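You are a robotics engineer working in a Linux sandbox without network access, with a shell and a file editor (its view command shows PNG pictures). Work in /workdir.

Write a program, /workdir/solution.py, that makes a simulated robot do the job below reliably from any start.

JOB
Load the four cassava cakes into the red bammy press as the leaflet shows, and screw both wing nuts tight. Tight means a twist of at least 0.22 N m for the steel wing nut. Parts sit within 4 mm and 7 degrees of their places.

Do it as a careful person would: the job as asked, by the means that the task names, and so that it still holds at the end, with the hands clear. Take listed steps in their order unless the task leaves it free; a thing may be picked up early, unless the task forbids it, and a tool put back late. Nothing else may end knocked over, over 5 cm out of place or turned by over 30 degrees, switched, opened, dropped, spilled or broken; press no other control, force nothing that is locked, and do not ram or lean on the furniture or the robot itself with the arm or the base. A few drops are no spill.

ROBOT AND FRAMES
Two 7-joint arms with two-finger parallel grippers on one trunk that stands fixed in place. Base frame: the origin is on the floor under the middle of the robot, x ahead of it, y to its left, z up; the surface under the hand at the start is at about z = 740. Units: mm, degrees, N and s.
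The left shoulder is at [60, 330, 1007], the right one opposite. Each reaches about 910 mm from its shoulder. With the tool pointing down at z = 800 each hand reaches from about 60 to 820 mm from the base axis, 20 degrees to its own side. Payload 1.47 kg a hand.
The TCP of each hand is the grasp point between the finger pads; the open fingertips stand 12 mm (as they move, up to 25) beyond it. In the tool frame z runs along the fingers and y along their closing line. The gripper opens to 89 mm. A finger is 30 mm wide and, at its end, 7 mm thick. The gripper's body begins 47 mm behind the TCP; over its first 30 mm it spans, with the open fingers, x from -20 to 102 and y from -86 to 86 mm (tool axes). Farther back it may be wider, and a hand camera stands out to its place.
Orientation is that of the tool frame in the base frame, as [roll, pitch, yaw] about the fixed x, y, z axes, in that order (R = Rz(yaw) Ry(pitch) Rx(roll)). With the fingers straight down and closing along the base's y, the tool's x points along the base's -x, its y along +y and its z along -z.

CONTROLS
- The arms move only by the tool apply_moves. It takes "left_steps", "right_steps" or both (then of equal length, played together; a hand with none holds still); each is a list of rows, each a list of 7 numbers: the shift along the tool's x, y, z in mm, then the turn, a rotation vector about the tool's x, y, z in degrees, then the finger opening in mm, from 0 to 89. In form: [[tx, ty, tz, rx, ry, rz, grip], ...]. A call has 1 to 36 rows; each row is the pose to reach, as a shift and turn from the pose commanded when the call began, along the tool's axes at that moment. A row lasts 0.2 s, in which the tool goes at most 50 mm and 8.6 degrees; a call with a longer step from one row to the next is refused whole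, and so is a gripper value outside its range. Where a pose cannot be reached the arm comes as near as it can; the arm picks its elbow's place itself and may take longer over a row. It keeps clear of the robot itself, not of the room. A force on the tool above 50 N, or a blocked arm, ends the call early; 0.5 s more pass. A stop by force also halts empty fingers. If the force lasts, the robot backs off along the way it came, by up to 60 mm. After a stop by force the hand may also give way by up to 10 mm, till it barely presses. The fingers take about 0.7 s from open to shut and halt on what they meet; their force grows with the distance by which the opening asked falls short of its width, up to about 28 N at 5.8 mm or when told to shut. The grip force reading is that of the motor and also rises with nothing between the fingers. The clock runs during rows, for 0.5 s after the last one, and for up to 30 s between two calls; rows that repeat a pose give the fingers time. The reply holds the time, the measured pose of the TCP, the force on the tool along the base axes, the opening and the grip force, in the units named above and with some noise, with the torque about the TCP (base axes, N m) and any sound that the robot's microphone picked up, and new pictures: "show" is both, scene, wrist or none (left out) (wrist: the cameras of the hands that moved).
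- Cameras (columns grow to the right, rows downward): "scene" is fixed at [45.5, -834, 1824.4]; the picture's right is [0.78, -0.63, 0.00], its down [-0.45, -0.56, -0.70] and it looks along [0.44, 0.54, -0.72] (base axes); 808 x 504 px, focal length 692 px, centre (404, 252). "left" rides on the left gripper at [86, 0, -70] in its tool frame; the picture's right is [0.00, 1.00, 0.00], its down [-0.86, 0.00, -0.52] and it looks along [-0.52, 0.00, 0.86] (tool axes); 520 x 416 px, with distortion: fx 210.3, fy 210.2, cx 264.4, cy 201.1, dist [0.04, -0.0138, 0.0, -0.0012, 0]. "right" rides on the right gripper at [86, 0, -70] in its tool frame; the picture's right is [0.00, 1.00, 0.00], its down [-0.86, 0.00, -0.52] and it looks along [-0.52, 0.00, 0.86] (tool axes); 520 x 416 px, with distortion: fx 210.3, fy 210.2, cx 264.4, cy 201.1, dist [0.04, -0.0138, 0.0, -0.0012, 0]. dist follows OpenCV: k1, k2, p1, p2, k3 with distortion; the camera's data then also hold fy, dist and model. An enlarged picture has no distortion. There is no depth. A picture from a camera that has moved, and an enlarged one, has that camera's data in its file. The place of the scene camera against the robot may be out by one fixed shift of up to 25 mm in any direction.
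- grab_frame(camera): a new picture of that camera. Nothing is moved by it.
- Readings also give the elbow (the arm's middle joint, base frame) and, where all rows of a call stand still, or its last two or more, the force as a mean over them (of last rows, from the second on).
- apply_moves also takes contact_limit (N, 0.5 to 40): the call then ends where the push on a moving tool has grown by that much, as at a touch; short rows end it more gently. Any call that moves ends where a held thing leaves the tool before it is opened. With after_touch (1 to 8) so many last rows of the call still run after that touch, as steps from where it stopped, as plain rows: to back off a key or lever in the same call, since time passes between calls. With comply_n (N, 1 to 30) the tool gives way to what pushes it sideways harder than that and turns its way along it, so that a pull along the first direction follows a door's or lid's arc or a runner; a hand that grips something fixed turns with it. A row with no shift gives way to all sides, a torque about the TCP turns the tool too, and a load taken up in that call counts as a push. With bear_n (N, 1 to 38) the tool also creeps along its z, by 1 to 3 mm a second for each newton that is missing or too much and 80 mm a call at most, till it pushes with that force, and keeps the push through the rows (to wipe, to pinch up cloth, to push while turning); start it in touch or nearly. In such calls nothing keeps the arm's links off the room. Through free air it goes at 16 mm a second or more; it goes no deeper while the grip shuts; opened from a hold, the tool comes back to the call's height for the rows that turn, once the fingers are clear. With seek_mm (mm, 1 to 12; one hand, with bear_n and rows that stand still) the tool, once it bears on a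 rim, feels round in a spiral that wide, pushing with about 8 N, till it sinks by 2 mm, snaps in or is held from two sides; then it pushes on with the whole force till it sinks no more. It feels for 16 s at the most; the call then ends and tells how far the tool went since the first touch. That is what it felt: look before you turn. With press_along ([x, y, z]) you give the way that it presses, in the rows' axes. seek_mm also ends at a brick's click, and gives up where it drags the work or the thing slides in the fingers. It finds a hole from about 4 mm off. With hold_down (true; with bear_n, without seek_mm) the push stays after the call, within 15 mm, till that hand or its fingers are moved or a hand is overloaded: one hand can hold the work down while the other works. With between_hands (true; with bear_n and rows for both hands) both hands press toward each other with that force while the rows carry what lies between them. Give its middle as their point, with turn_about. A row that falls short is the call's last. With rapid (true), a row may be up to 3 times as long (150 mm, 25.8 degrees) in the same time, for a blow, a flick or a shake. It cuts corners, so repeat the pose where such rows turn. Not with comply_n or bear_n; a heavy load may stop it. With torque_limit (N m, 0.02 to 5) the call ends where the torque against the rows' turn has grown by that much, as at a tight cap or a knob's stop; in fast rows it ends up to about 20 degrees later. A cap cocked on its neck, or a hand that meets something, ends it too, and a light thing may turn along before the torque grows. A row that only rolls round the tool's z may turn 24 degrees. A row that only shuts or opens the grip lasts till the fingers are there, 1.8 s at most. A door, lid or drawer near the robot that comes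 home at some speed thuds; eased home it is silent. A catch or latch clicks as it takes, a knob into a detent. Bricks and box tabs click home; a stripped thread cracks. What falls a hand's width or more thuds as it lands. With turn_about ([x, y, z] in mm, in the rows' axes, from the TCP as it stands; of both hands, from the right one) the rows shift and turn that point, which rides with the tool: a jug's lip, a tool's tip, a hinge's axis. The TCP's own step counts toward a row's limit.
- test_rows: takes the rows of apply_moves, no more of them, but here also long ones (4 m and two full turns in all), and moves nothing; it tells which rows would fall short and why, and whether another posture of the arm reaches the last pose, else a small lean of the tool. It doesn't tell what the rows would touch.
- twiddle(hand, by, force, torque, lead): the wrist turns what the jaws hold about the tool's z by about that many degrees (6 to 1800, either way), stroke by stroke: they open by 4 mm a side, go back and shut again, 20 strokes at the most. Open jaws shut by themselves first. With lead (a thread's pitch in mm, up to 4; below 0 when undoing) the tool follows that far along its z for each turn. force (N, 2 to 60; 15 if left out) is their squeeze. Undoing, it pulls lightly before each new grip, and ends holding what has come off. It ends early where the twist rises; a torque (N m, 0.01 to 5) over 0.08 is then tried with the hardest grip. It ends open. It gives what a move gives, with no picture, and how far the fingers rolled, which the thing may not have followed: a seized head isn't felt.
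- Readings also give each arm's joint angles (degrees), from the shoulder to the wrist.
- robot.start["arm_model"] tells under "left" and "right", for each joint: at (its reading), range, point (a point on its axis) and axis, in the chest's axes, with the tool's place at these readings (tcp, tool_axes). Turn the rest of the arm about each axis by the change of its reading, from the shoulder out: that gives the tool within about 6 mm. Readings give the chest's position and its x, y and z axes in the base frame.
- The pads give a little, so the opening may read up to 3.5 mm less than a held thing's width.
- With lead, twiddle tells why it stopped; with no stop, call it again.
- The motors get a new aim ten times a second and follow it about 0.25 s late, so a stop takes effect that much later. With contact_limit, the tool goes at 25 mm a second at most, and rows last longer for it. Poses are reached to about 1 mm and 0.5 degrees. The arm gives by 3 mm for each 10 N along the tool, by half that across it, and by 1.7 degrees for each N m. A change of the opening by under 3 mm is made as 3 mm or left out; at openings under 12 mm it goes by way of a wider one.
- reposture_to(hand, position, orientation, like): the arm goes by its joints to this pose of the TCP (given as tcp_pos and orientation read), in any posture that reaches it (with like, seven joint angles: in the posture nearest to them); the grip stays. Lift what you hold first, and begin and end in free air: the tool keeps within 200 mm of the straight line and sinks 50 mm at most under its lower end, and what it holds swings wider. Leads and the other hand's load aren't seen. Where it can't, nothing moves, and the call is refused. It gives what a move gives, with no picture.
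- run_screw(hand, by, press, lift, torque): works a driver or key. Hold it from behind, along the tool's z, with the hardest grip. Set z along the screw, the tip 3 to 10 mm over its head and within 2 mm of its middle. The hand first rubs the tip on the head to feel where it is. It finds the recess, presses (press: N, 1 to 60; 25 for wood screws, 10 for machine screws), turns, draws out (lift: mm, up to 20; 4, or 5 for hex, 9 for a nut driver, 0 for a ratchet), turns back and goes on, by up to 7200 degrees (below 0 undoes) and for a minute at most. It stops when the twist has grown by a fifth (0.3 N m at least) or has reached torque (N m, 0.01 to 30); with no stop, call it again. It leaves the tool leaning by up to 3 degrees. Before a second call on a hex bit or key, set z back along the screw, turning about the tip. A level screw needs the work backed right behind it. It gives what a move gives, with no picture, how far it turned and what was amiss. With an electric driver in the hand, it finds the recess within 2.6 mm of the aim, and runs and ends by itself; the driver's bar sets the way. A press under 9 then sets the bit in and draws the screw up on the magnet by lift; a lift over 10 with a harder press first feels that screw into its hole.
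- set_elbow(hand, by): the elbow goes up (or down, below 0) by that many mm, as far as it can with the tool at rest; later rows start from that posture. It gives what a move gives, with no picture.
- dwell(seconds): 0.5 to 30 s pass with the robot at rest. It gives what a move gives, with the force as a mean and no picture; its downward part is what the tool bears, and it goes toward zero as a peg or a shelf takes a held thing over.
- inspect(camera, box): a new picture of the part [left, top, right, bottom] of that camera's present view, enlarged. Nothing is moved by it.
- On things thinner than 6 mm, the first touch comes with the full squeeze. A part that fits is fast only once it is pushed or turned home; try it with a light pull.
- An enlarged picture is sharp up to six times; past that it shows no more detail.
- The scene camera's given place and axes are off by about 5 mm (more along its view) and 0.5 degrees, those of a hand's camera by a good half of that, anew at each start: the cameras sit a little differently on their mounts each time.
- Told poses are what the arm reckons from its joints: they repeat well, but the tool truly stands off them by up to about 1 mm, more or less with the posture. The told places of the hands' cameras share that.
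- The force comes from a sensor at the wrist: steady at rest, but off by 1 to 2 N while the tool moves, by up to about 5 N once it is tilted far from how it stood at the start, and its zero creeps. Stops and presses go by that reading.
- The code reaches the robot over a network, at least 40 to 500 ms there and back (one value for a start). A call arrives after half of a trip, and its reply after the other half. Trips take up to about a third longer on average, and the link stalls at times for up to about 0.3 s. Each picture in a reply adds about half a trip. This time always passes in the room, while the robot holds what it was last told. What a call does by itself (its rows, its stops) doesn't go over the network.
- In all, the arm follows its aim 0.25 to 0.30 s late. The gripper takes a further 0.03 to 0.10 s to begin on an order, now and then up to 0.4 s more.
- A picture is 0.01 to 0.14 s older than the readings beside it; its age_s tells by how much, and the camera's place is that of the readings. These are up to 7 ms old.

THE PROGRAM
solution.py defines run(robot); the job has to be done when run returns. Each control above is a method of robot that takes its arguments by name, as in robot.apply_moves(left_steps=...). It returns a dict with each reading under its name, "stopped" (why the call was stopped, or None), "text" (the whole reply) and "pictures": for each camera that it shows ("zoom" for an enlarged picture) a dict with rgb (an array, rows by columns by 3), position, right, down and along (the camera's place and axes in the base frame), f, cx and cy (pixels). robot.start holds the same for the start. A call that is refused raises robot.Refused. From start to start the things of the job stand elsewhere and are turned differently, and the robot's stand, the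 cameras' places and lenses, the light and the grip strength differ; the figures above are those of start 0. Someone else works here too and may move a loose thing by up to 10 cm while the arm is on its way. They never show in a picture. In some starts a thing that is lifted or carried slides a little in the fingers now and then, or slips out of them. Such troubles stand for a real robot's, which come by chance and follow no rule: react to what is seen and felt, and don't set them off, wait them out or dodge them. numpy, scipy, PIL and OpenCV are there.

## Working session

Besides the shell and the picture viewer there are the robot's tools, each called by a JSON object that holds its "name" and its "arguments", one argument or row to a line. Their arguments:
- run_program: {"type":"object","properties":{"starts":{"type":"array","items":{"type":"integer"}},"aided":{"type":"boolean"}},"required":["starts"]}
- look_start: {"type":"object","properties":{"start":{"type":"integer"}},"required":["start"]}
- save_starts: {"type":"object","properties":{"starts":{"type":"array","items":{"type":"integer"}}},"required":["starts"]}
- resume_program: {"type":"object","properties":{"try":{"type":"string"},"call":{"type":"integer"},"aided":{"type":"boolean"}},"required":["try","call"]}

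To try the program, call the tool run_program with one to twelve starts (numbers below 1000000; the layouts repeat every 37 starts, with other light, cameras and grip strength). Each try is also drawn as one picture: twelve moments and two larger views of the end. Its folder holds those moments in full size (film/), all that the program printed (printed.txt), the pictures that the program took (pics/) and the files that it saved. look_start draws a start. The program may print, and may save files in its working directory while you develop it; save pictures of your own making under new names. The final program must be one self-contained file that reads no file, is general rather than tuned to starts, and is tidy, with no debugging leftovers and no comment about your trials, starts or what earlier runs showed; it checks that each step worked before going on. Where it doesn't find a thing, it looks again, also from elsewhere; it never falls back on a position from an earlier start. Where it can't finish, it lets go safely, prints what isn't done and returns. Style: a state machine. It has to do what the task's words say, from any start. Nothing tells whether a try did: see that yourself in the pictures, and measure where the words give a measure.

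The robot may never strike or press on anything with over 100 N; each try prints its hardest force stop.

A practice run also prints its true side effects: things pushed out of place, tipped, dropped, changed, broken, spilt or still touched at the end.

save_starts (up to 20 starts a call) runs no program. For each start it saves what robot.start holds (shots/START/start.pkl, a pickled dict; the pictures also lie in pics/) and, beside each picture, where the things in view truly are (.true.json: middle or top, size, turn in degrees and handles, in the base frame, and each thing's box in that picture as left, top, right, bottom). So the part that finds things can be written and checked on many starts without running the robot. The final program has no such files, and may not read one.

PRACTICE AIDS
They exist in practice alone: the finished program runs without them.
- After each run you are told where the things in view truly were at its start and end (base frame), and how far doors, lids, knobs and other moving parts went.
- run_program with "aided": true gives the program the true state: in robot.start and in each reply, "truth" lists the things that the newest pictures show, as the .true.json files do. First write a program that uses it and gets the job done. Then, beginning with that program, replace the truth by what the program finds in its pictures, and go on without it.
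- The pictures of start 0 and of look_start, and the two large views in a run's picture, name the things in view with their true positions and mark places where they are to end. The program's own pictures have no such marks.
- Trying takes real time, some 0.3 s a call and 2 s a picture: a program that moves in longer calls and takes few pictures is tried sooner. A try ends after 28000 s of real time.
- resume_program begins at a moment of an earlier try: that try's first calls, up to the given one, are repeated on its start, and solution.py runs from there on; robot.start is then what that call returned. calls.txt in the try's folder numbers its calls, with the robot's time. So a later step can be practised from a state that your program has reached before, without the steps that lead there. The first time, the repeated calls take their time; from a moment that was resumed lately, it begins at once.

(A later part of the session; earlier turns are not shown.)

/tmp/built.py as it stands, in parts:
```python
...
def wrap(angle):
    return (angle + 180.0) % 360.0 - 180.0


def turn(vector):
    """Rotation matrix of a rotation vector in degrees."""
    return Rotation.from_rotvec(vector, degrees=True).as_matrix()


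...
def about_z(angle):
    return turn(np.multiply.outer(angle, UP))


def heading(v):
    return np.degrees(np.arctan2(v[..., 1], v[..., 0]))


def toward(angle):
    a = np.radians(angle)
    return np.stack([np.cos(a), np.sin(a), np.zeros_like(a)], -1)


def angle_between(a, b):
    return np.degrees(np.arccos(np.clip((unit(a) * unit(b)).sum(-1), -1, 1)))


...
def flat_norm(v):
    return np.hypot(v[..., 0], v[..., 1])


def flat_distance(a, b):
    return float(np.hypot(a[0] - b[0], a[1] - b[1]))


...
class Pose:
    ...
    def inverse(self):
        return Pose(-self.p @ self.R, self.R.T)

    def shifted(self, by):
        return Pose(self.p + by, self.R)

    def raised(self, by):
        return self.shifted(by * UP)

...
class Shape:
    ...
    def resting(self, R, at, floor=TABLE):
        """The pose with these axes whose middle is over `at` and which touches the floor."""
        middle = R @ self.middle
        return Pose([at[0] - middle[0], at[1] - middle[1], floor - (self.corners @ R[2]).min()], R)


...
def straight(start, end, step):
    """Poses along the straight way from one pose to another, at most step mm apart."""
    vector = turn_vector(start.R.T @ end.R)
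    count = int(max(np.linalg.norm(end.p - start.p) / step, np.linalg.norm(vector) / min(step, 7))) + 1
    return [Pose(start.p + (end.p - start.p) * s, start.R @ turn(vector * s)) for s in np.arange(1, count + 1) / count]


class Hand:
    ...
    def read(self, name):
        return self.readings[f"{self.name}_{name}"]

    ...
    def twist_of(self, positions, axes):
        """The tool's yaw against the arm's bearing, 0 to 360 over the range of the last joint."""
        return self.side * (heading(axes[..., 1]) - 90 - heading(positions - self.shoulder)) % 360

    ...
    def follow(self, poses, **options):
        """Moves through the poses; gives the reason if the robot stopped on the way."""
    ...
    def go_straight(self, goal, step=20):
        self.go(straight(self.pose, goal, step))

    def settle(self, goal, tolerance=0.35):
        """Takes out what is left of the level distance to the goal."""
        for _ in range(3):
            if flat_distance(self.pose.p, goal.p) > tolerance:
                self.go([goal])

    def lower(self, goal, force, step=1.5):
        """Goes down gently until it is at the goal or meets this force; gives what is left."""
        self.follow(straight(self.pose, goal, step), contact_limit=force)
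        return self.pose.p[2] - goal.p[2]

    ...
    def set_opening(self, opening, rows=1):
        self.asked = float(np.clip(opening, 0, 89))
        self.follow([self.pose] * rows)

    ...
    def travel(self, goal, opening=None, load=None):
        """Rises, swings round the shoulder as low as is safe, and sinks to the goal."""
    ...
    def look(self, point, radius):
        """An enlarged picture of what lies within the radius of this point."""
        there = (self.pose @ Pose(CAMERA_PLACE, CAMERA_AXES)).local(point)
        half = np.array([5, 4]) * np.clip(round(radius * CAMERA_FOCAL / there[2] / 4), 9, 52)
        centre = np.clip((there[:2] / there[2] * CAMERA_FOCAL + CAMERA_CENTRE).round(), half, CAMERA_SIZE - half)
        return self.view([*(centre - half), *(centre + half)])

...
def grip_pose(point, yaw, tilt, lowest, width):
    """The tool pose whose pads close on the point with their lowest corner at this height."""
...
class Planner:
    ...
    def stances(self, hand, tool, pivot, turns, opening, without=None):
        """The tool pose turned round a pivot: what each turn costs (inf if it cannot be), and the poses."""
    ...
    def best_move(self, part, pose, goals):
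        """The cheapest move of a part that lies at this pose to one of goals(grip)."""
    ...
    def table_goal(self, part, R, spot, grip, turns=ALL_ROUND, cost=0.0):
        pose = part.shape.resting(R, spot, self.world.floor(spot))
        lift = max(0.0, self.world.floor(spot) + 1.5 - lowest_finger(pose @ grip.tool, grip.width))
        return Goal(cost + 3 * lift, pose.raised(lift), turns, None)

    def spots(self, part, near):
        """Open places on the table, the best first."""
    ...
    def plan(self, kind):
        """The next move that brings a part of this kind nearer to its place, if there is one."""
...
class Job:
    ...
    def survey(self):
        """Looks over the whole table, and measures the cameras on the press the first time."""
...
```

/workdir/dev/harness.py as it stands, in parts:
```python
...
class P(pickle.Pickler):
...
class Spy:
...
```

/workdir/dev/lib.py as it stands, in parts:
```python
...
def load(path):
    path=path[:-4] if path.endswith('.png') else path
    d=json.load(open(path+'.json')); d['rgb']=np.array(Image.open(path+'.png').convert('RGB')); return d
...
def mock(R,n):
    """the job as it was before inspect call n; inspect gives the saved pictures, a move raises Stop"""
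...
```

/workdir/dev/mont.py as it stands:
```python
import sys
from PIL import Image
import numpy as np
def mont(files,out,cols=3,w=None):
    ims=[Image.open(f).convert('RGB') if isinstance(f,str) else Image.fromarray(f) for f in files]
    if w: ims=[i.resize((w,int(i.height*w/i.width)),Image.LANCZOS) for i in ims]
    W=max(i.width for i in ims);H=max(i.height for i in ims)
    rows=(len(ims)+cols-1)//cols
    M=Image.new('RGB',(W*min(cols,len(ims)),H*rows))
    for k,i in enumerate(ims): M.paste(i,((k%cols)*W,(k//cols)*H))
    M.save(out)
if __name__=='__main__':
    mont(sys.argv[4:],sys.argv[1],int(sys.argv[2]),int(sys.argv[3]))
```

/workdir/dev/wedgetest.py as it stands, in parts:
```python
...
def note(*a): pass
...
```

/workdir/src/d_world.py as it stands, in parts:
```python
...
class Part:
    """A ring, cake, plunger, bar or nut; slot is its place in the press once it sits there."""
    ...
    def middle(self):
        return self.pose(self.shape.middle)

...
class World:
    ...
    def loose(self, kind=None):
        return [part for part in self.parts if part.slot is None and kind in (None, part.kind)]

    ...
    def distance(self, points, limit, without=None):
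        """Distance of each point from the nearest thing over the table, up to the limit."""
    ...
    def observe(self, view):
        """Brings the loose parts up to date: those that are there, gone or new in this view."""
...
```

```bash
cd /workdir && python - <<'E'
import json,glob
for s in range(20):
    things={}
    for f in glob.glob(f'/workdir/shots/{s}/pics/*.true.json'):
        for t in json.load(open(f))['things']:
            things[(t['name'],tuple(t['centre']))]=t
    press=[t for (n,c),t in things.items() if 'press' in n and 'ring' not in n and 'bar' not in n and 'leaf' not in n]
    p=press[0]['centre'] if press else [0,0,0]
    print(s,p[:2],[(t['centre'][:2],[round(t['centre'][0]-p[0]),round(t['centre'][1]-p[1])],t['yaw'],t['tilt']) for (n,c),t in things.items() if 'nut' in n])
E
nproc
```

```text
0 [0, 0] [([728.0, 122.0], [728, 122], -105.0, 0), ([708.0, -256.0], [708, -256], -90.0, 0)]
1 [0, 0] [([750.0, 64.0], [750, 64], -83.0, 90), ([725.0, -348.0], [725, -348], -85.0, 0)]
2 [0, 0] [([759.0, 192.0], [759, 192], -41.0, 90), ([674.0, -346.0], [674, -346], -72.0, 0)]
3 [0, 0] [([826.0, 305.0], [826, 305], -84.0, 90), ([737.0, -274.0], [737, -274], -75.0, 0)]
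4 [0, 0] [([539.0, 183.0], [539, 183], -160.0, 90), ([752.0, -376.0], [752, -376], -67.0, 0)]
5 [0, 0] [([616.0, 166.0], [616, 166], 62.0, 90), ([767.0, -341.0], [767, -341], -91.0, 0)]
6 [0, 0] [([486.0, -147.0], [486, -147], -169.0, 90), ([717.0, -405.0], [717, -405], -93.0, 0)]
7 [0, 0] [([510.0, 136.0], [510, 136], 161.0, 90), ([704.0, -451.0], [704, -451], -69.0, 0)]
8 [0, 0] [([778.0, 58.0], [778, 58], -128.0, 90), ([786.0, -329.0], [786, -329], -89.0, 0)]
9 [0, 0] [([683.0, 210.0], [683, 210], -55.0, 90), ([749.0, -318.0], [749, -318], 107.0, 90)]
10 [0, 0] [([628.0, 148.0], [628, 148], 72.0, 90), ([778.0, -400.0], [778, -400], -123.0, 0)]
11 [0, 0] [([514.0, -105.0], [514, -105], -6.0, 90), ([740.0, -351.0], [740, -351], -80.0, 0)]
12 [0, 0] [([717.0, -4.0], [717, -4], 65.0, 90), ([718.0, -396.0], [718, -396], -82.0, 0)]
13 [0, 0] [([854.0, 146.0], [854, 146], 38.0, 90), ([779.0, -326.0], [779, -326], -90.0, 0)]
14 [0, 0] [([768.0, 100.0], [768, 100], 128.0, 90), ([495.0, -471.0], [495, -471], -128.0, 90)]
15 [0, 0] [([659.0, -163.0], [659, -163], 64.0, 90), ([683.0, -467.0], [683, -467], -77.0, 0)]
16 [0, 0] [([776.0, 64.0], [776, 64], -115.0, 0), ([778.0, -409.0], [778, -409], -83.0, 90)]
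17 [0, 0] [([507.0, 264.0], [507, 264], -31.0, 90), ([685.0, -329.0], [685, -329], 128.0, 90)]
18 [0, 0] [([489.0, -67.0], [489, -67], -31.0, 90), ([734.0, -418.0], [734, -418], -61.0, 0)]
19 [0, 0] [([762.0, 174.0], [762, 174], -82.0, 90), ([723.0, -251.0], [723, -251], 140.0, 90)]
2
```

```bash
cd /workdir && grep -h calibrated runs/03[67]_start*/log.txt | grep right | sed 's/.*\] \[/[/' | sort | uniq | tr '\n' ' '; cat > dev/nutmap.py <<'E'
import sys; sys.path.insert(0,'/workdir/dev')
exec(open('/workdir/dev/lib.py').read())
px,py,N,seed=[int(a) for a in sys.argv[1:5]]; mode=sys.argv[5]
job=mock('/workdir/runs/037_start297',290); w=job.world; P=job.planner
d=np.array([px,py,740.])-w.press.p
w.fixtures={k:v.shifted(d) for k,v in w.fixtures.items()}; w.fixtures.pop('tray')
w.parts=[p for p in w.parts if p.slot is not None and p.kind!='nut']
for p in w.parts: p.pose=p.pose.shifted(d)
if 'nobar' in mode: w.parts=[p for p in w.parts if p.kind!='bar']
base=list(w.parts); rng=np.random.default_rng(seed); k=0
while k<N:
    at=np.array([rng.uniform(px+50,860),py+rng.uniform(-300,340),740.]); yaw=rng.uniform(0,360)
    lean,roll=(90,0) if 'flat' in mode else (0,0) if 'up' in mode else [(90,19),(90,-19),(122,0)][k%3]
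    pose=SHAPES['nut'].resting(about_z(yaw)@turn([lean,0,0])@about_z(roll),at,740.)
    w.parts=list(base)
    if w.distance(pose(SHAPES['nut'].corners),30).min()<(12 if 'room' in mode else 1): continue
    k+=1
    part=Part('nut',pose); w.parts.append(part); P.spoilt=[]; t=time.time()
    m=P.plan('nut')
    if m:
        g=pose.R.T@m.pick.R[:,1]; ang=wrap(2*np.degrees(np.arctan2(-g[2],g[0])))/2
        fin=(m.place@m.pick.inverse()@pose)
        print(at[:2].round(),round(yaw),lean,roll,'|',m.hand.name[0],m.slot,'c',round(m.cost),'ang',round(ang),'tilt',round(180-m.pick.lean),'->lean',round(fin.lean),'t%.1f'%(time.time()-t),flush=True)
    else: print(at[:2].round(),round(yaw),lean,roll,'| NONE','t%.1f'%(time.time()-t),flush=True)
E
(timeout 550 python dev/nutmap.py 663 -141 50 1 flatroom > /tmp/m1.txt &) ; timeout 550 python dev/nutmap.py 592 -200 50 2 flatroom > /tmp/m2.txt; sleep 20; for f in /tmp/m1.txt /tmp/m2.txt; do wc -l $f; grep -E "NONE|c [0-9]{3}" $f; done
```

```text
[ 592.67 -141.24  740.  ] [ 592.69 -212.26  740.  ] [ 592.74 -282.26  740.  ] [ 592.77 -142.07  740.  ] [ 592.89 -212.23  740.  ] [ 593.03 -141.39  740.  ] [ 593.2  -211.98  740.  ] [ 593.21 -212.01  740.  ] [ 593.52 -212.31  740.  ] [ 593.77 -141.19  740.  ] [ 594.19 -211.47  740.  ] [ 627.8  -106.21  740.  ] [ 627.91 -177.09  740.  ] [ 628.5  -176.18  740.  ] [ 629.42 -106.5   740.  ] [ 662.9  -140.13  740.  ] [ 663.29 -140.87  740.  ] [ 663.42 -141.3   740.  ] [ 663.61 -140.75  740.  ] [ 664.04 -141.41  740.  ] [ 664.2  -212.34  740.  ] [ 664.45 -141.38  740.  ] [592.31 -70.87 740.  ] [592.78 -70.82 740.  ] 50 /tmp/m1.txt
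[761.  64.] 109 90 0 | l None c 125 ang -33 tilt 10 ->lean 122 t2.4
[ 780. -355.] 145 90 0 | r None c 136 ang -33 tilt 5 ->lean 34 t0.8
[ 754. -130.] 353 90 0 | r None c 203 ang -50 tilt 5 ->lean 122 t2.8
[827. -49.] 330 90 0 | r None c 109 ang 0 tilt 45 ->lean 13 t0.5
[735.  84.] 246 90 0 | l None c 106 ang -33 tilt 10 ->lean 26 t2.1
[840. 120.] 170 90 0 | l None c 228 ang 50 tilt 45 ->lean 28 t0.5
[745. -32.] 290 90 0 | NONE t5.1
[820. -23.] 155 90 0 | r None c 128 ang -33 tilt 30 ->lean 122 t2.7
[763. -93.] 71 90 0 | r None c 125 ang 17 tilt 10 ->lean 122 t2.3
[775. -15.] 164 90 0 | l None c 149 ang 33 tilt 38 ->lean 19 t0.6
[ 767. -154.] 132 90 0 | r None c 151 ang -17 tilt 5 ->lean 35 t0.4
[ 759. -241.] 208 90 0 | r None c 155 ang 33 tilt 10 ->lean 34 t0.8
[ 814. -121.] 28 90 0 | r None c 233 ang -50 tilt 45 ->lean 28 t0.7
[ 785. -305.] 48 90 0 | r None c 141 ang 33 tilt 5 ->lean 34 t0.5
[ 826. -105.] 54 90 0 | r None c 123 ang 33 tilt 30 ->lean 122 t2.9
[805.   3.] 188 90 0 | l None c 133 ang 17 tilt 45 ->lean 9 t0.8
[ 758. -188.] 339 90 0 | r None c 138 ang 17 tilt 10 ->lean 28 t0.9
[766. -30.] 137 90 0 | r None c 144 ang 33 tilt 38 ->lean 122 t2.9
[ 769. -119.] 6 90 0 | r None c 110 ang -17 tilt 30 ->lean 25 t1.4
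[ 779. -203.] 172 90 0 | r None c 225 ang 50 tilt 20 ->lean 34 t0.5
[755.  60.] 90 90 0 | l None c 125 ang -33 tilt 10 ->lean 122 t2.4
50 /tmp/m2.txt
[ 699. -309.] 293 90 0 | r None c 113 ang 33 tilt 5 ->lean 30 t2.9
[736. -72.] 152 90 0 | l None c 235 ang 50 tilt 45 ->lean 28 t0.6
[ 793. -431.] 38 90 0 | r None c 201 ang 50 tilt 10 ->lean 122 t2.0
[ 716. -165.] 78 90 0 | r None c 116 ang -33 tilt 0 ->lean 34 t1.4
[ 679. -384.] 217 90 0 | r None c 150 ang -33 tilt 0 ->lean 34 t1.1
[752. 117.] 82 90 0 | l None c 152 ang -17 tilt 5 ->lean 35 t0.4
[ 822. -429.] 21 90 0 | NONE t3.3
[ 756. -496.] 53 90 0 | r None c 129 ang 17 tilt 5 ->lean 35 t0.5
[ 852. -462.] 75 90 0 | r None c 145 ang 33 tilt 45 ->lean 122 t2.1
[ 853. -472.] 318 90 0 | r None c 129 ang -17 tilt 38 ->lean 13 t1.0
[ 762. -315.] 38 90 0 | r None c 120 ang 33 tilt 10 ->lean 122 t2.4
[ 820. -425.] 348 90 0 | NONE t3.5
[721. -54.] 31 90 0 | r None c 113 ang -33 tilt 10 ->lean 26 t1.5
[793.  70.] 87 90 0 | l None c 129 ang -17 tilt 30 ->lean 122 t2.2
[ 675. -250.] 205 90 0 | r None c 115 ang 33 tilt 10 ->lean 122 t3.4
[803.  65.] 40 90 0 | l None c 104 ang 0 tilt 45 ->lean 122 t2.3
[801.  81.] 97 90 0 | l None c 116 ang 0 tilt 45 ->lean 122 t2.3
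[ 675. -223.] 215 90 0 | r None c 114 ang 33 tilt 10 ->lean 122 t5.1
[858. 117.] 356 90 0 | l None c 212 ang 50 tilt 38 ->lean 122 t2.0
```

```bash
cd /workdir && cat dev/exp_nut.py; cat dev/res.sh; cat dev/harness.py | head -120; cat solution.py
```

```text
VAR=[None]
def _sg(self, part, grip, spots):
    axes = LEANING_AXES @ grip.tool.R.T
    rests = angle_between(axes[..., 2], UP)
    side=(VAR[0] or (16,))[0] if abs(grip.width-36.9)<.5 else 0
    costs = 0.8 * rests + 999*(np.abs(LEANINGS[:, 1])!=side)
    return [self.table_goal(part, axes[index], spot, grip, cost=cost + costs[index]) for index in costs.argsort()[:1] if rests[index] < (44 if side<16 and grip.width<38 else 37) for cost, spot in spots]
_nh=nut_holds
def nut_holds(pose):
    hs=_nh(pose)
    if VAR[0] is None: return hs
    return [hs[0]._replace(shifts=(VAR[0][1],-VAR[0][1]))]
Planner.standing_goals=_sg
def EXP(job):
    job.survey(); w=job.world; nut=SHAPES['nut']; pl=job.planner
    part=max(w.loose('nut'),key=lambda p:p.middle[1]); other=[p for p in w.loose('nut') if p is not part][0]
    seed=int(abs(part.middle[0]*100)); rng=np.random.default_rng(seed)
    V=[(16,5,5),(8,5,5),(8,5,10),(16,5,10),(8,9,10)]; k=seed%5; t0=time.time(); at=part.middle
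    def play():
        st='fetch'
        while st not in('choose','survey'):
            try: st=getattr(job,st)()
            except Trouble as e: note('TROUBLE',e); job.misses+=1; st='recover'
    while time.time()-t0<900:
        ns=[p for p in w.loose('nut') if flat_distance(p.middle,other.middle)>15]
        if not ns: VAR[0]=None; job.survey(); continue
        part=ns[0]; pl.known={}; pl.spoilt=[]; job.misses=0; spots=pl.spots(part,part.middle)[:2]
        rolled=abs(part.pose.R[2,0])>.19
        if part.upright or (not rolled and part.pose.lean<105):
            VAR[0]=None; moves=[]
            for a,fl in product(rng.permutation(12)*30.,(0.,180.)):
                R=about_z(a)@turn([90,0,0])@about_z(fl); m=pl.best_move(part,part.pose,lambda g:[pl.table_goal(part,R,spots[0][1],g,np.zeros(1))] if g.width>39 and angle_between(R@g.tool.axis,-UP)<59 else [])
                if m and m.hand.slack(*(lambda p:(p.p,p.R))(grip_pose(spots[0][1],heading(R[:,2])+180,5,740,39)))>10: moves.append(m); break
            job.move=moves[0] if moves else pl.detour(part); play(); continue
        VAR[0]=V[k%5]; TILTS_=globals()['TILTS']
        if rolled: globals()['TILTS']=(VAR[0][2],)
        job.move=pl.onward(part,part.pose,spots); globals()['TILTS']=TILTS_
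        if not job.move: VAR[0]=None; pl.known={}; job.move=pl.detour(part); note('no stand-up'); k+=1; play(); continue
        m=job.move; P=m.place@m.pick.inverse()@part.pose; before=(round(part.pose.lean),round(np.degrees(np.arcsin(part.pose.R[2,0]))))
        k+=rolled; play()
        ns=[p for p in w.loose('nut') if flat_distance(p.middle,other.middle)>15]
        note('TRIAL',VAR[0],before,'tilt',round(180-m.pick.lean),'rest',round(P.lean),'drop',round(P(nut.corners)[:,2].min()-740,1),'->',ns and round(ns[0].pose.lean),'misses',job.misses)
#!/bin/bash
# res.sh [pickle] [kinds] -> writes the dev solution.py, resuming from that state / only those kinds
cp /workdir/dev/devsol.py /workdir/solution.py
[ -n "$1" ] && sed -i "s#^RESUME=None#RESUME='$(realpath $1)'#" /workdir/solution.py
[ -n "$2" ] && sed -i "s#^ONLY=None#ONLY='$2'#" /workdir/solution.py
grep -E '^(RESUME|ONLY)' /workdir/solution.py
"""dev only: wraps the robot, logs calls, exposes truth"""
import glob,time,pickle,sys,traceback,os,io
import numpy as np, cv2
np.set_printoptions(precision=2,suppress=True,linewidth=220)
SPY=[None]
def sources(ns,upto='z'):
    for f in sorted(glob.glob('/workdir/src/*.py')):
        if f.split('/')[-1][0]<=upto: exec(compile(open(f).read(),f,'exec'),ns)
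def note(*a):
    if SPY[0]: SPY[0].log('#',*a)
LAST=[None]
def draw(v,shape,pose,screens=(),again=False):
    if not SPY[0]: return
    im=LAST[0] if again and LAST[0] is not None else v.rgb.copy(); LAST[0]=im
    P,_=v.visible(shape,pose,screens)
    for u in v.project(pose(P)): cv2.circle(im,(int(u[0]*16),int(u[1]*16)),20,(0,255,255) if again else (0,255,0),-1,cv2.LINE_AA,4)
    os.makedirs('dbg',exist_ok=True); cv2.imwrite(f'dbg/{SPY[0].n:03d}.jpg',im[...,::-1])
NS={}
class P(pickle.Pickler):
    def persistent_id(s,o):
        if isinstance(o,Spy): return ('robot',)
        if isinstance(o,type) and NS.get(o.__name__) is o: return ('cls',o.__name__)
        if isinstance(o,NS['View']): return ('none',)
        if isinstance(o,NS['Shape']):
            for k,v in NS['SHAPES'].items():
                if v is o: return ('shape',k)
        if isinstance(o,dict) and 'rgb' in o: return ('none',)
class U(pickle.Unpickler):
    def persistent_load(s,i):
        return {'robot':lambda:SPY[0],'cls':lambda:NS[i[1]],'none':lambda:None,'shape':lambda:NS['SHAPES'][i[1]]}[i[0]]()
def stage(job,state):
    s=SPY[0]; s.log('==',state,f'real {time.time()-s.t0:.0f}')
    job.planner.known={}
    os.makedirs('st',exist_ok=True)
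    with open(f'st/{s.n:03d}_{state}.pkl','wb') as f: P(f).dump(job)
def restore(path):
    job=U(open(path,'rb')).load(); n,state=os.path.basename(path)[:-4].split('_',1)
    if SPY[0]: SPY[0].n=int(n)
    return job,state
class Spy:
    def __init__(s,robot):
        s._r=robot; s.start=robot.start; s.Refused=robot.Refused; s.n=0; s.f=open('log.txt','w',buffering=1); s.seen=[]; s.t0=time.time(); s.real=0; SPY[0]=s
    def log(s,*a): print(f'[{s.n}]',*a,file=s.f)
    def __getattr__(s,name):
        fn=getattr(s._r,name)
        def call(**kw):
            t=time.time()
            try: r=fn(**kw)
            except s.Refused as e: s.log('REFUSED',name,e); raise
            s.real+=time.time()-t; s.n+=1
            h='left' if ('left_steps' in kw or kw.get('hand')=='left' or kw.get('camera')=='left') else 'right'
            if 'truth' in r: s.seen=r['truth']
            o={k:v for k,v in kw.items() if not k.endswith('_steps') and k not in('hand','camera','position','orientation','like','press_along')}
            if name=='inspect':
                s.log(h[0],'inspect',kw['box'])
                if s.seen:
                    with open('truth.txt','a') as f: print(s.n,[(t['name'].split()[-1],t['centre'],t['yaw'],t['tilt']) for t in s.seen],file=f)
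                return r
            n=len(kw.get(h+'_steps',[])); g=kw[h+'_steps'][-1][6] if n else ''
            if h+'_tcp_pos' in r:
                s.log(h[0],name[:5],n,o or '',f"t{r['clock']:.0f}",r[h+'_tcp_pos'],r[h+'_orientation'],'F',r[h+'_force'],'op',g and round(g,1),r[h+'_opening'],r[h+'_gripper_force'],'q',[round(a) for a in r[h+'_joint angles']],(r.get('stopped') or '')[:150], *(['SOUND',r[k]] for k in r if 'sound' in k))
            if name in('twiddle','run_screw') or 'seek_mm' in kw: s.log('   ',{k:v for k,v in r.items() if not k.startswith(('left','right','chest','pictures','text','truth'))},'T',r[h+'_torque'])
            return r
        return call
import sys; sys.path.insert(0,'/workdir/dev')
import harness
from harness import *
sources(globals()); harness.NS=globals()
RESUME=None
ONLY=None
if ONLY:
    Job.next_kind=lambda self: next((k for k in ONLY.split(',') if self.world.free_slots(k)),None)
    Job.screw=lambda self: None
    Job.finish=lambda self: print('left',[k for k in ONLY.split(',') if self.world.free_slots(k)])
def run(robot):
    robot=Spy(robot)
    if RESUME:
        old,state=restore(RESUME)
        fresh=Job.__new__(Job); r=type('R',(),{'start':old.hands[0].readings})(); Job.__init__(fresh,r)
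        for k,v in vars(fresh).items():
            if not hasattr(old,k): setattr(old,k,v)
        for h,g in zip(old.hands,fresh.hands):
            h.parking=g.parking
            for k,v in vars(g).items():
                if not hasattr(h,k): setattr(h,k,v)
        for p in old.world.parts:
            if not hasattr(p,'propped'): p.propped=False
        old.run(state)
    else: Job(robot).run()
    print('real',round(time.time()-robot.t0),round(robot.real),'calls',robot.n)
```

```bash
cd /workdir && cat > dev/exp_grab.py <<'E'
def EXP(job):
    job.survey(); w=job.world; nut=SHAPES['nut']; pl=job.planner
    part=max(w.loose('nut'),key=lambda p:p.middle[1]); other=[p for p in w.loose('nut') if p is not part][0]
    rng=np.random.default_rng(int(abs(part.middle[0]*1000))); t0=time.time()
    home=pl.spots(part,part.middle)[0][1]
    def play(st='fetch'):
        while st not in('choose','survey'):
            try: st=getattr(job,st)()
            except Trouble as e: note('TROUBLE',e); job.misses+=1; st='recover'
    def tool_for(pose,angle,tilt,aim,way):
        corners=nut.corners*(1,0,1); foot=pose(nut.corners)[:,2].min()
        across=turn([0,angle,0])[:,0]; span=corners@across
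        if aim=='ends':
            ends=np.array([corners[np.abs(span-end)<0.3].mean(0) for end in (span.min(),span.max())])
            heights=pose(ends)[:,2]-foot
            point=pose(ends.mean(0)-pose.R[2]*(heights.mean()-max(4.2,heights.min()))); width=np.ptp(span)
        else:
            d=toward(heading(pose.R@across)); hub=pose((0,0,6)); s=(pose(nut.corners)-hub)@d
            point=hub+d*(s.min()+s.max())/2; width=np.ptp(s)
        return grip_pose(point,heading(pose.R@across)+way,tilt,foot+0.5,width),width
    def mine():
        return [p for p in w.loose('nut') if flat_distance(p.middle,other.middle)>15]
    while time.time()-t0<1000:
        if not mine(): job.survey(); continue
        part=mine()[0]; pl.known={}; pl.spoilt=[]; job.misses=0
        if part.upright:
            for a in rng.permutation(12)*30.:
                R=about_z(a)@turn([90,0,0]); m=pl.best_move(part,part.pose,lambda g:[pl.table_goal(part,R,home,g,np.zeros(1))] if g.width>39 and angle_between(R@g.tool.axis,-UP)<59 else [])
                if m: break
            job.move=m; play(); continue
        if flat_distance(part.middle,home)>90:
            m=pl.best_move(part,part.pose,lambda g:[pl.table_goal(part,part.pose.R,home,g)])
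            if m and m.cost<200: job.move=m; play(); continue
        aim=rng.choice(['ends','mid']); size=rng.choice([0,10,20,30,38,45]); found=None
        for k in range(60):
            angle=rng.choice(np.arange(-75,91,15.)); tilt=size*rng.choice([-1,1]); way=rng.choice([-90,90])
            tool,width=tool_for(part.pose,angle,tilt,aim,way)
            for hand in job.hands[::-1]:
                if np.isfinite(pl.stances(hand,tool,tool.p,np.zeros(1),width+10,part)[0][0]) and abs(hand.twist_of(tool.p,tool.R)-hand.twist)<120+5*k: found=hand; break
            if found: break
        if not found: continue
        job.focus,job.lost=part.middle,'nut'
        try:
            job.use(hand); hand.travel(tool.raised(60),width+10); part.sharpness=0
            view=hand.look(part.middle,95); w.observe(view)
            if part.last_view is not view: w.parts=[p for p in w.parts if p is not part]; play('search'); continue
            tool2,width=tool_for(part.pose,angle,tilt,aim,way)
            if tool2.gap(tool)[1]>15 or tool2.gap(tool)[0]>12: continue
            tool=tool2; before=(round(part.pose.lean),round(np.degrees(np.arcsin(part.pose.R[2,0])))); at=part.middle
            hand.go_straight(tool.raised(30)); hand.settle(tool.raised(30),0.7)
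            left=hand.lower(tool,6,4); hand.set_opening(2,rows=3)
            o1,f1,fz,dz=hand.read('opening'),hand.read('gripper_force'),hand.read('force')[2],hand.pose.p[2]-tool.p[2]
            d=(home-at)*(1,1,0); d=d*min(1,25/flat_norm(d)); up=tool.raised(70)
            st=hand.follow(straight(hand.pose,up,20)+straight(up,up.raised(40),32)+straight(up.raised(40),up.shifted(d),32)+[up.shifted(d)]*4)
            o2=hand.read('opening'); ok=o2>5 and hand.gripping
            if ok: hand.go_straight(tool.shifted(d).raised(12)); hand.lower(tool.shifted(d),3,2); hand.set_opening(width+10); hand.go_straight(tool.shifted(d).raised(60),16)
            else: hand.set_opening(60)
            w.parts.remove(part); job.focus=at+d*ok
            w.observe(hand.look(job.focus,110))
            if not mine(): play('search')
            ns=mine()
            note('TRIAL',aim,before,'ang',angle,'tilt',tilt,'way',way,'w',round(width),'left',round(left,1),'o',o1,f1,'fz',fz,'dz',round(dz,1),'o2',o2,'OK' if ok else 'FAIL',ns and (round(flat_distance(ns[0].middle,job.focus)),round(ns[0].pose.lean)),(st or '')[:30])
        except Trouble as e:
            note('TROUBLE',e); job.held=None; play('recover')
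def run(robot):
    EXP(Job(Spy(robot)))
E
dev/res.sh >/dev/null; echo >> solution.py; cat dev/exp_grab.py >> solution.py
```

```text
(no output)
```

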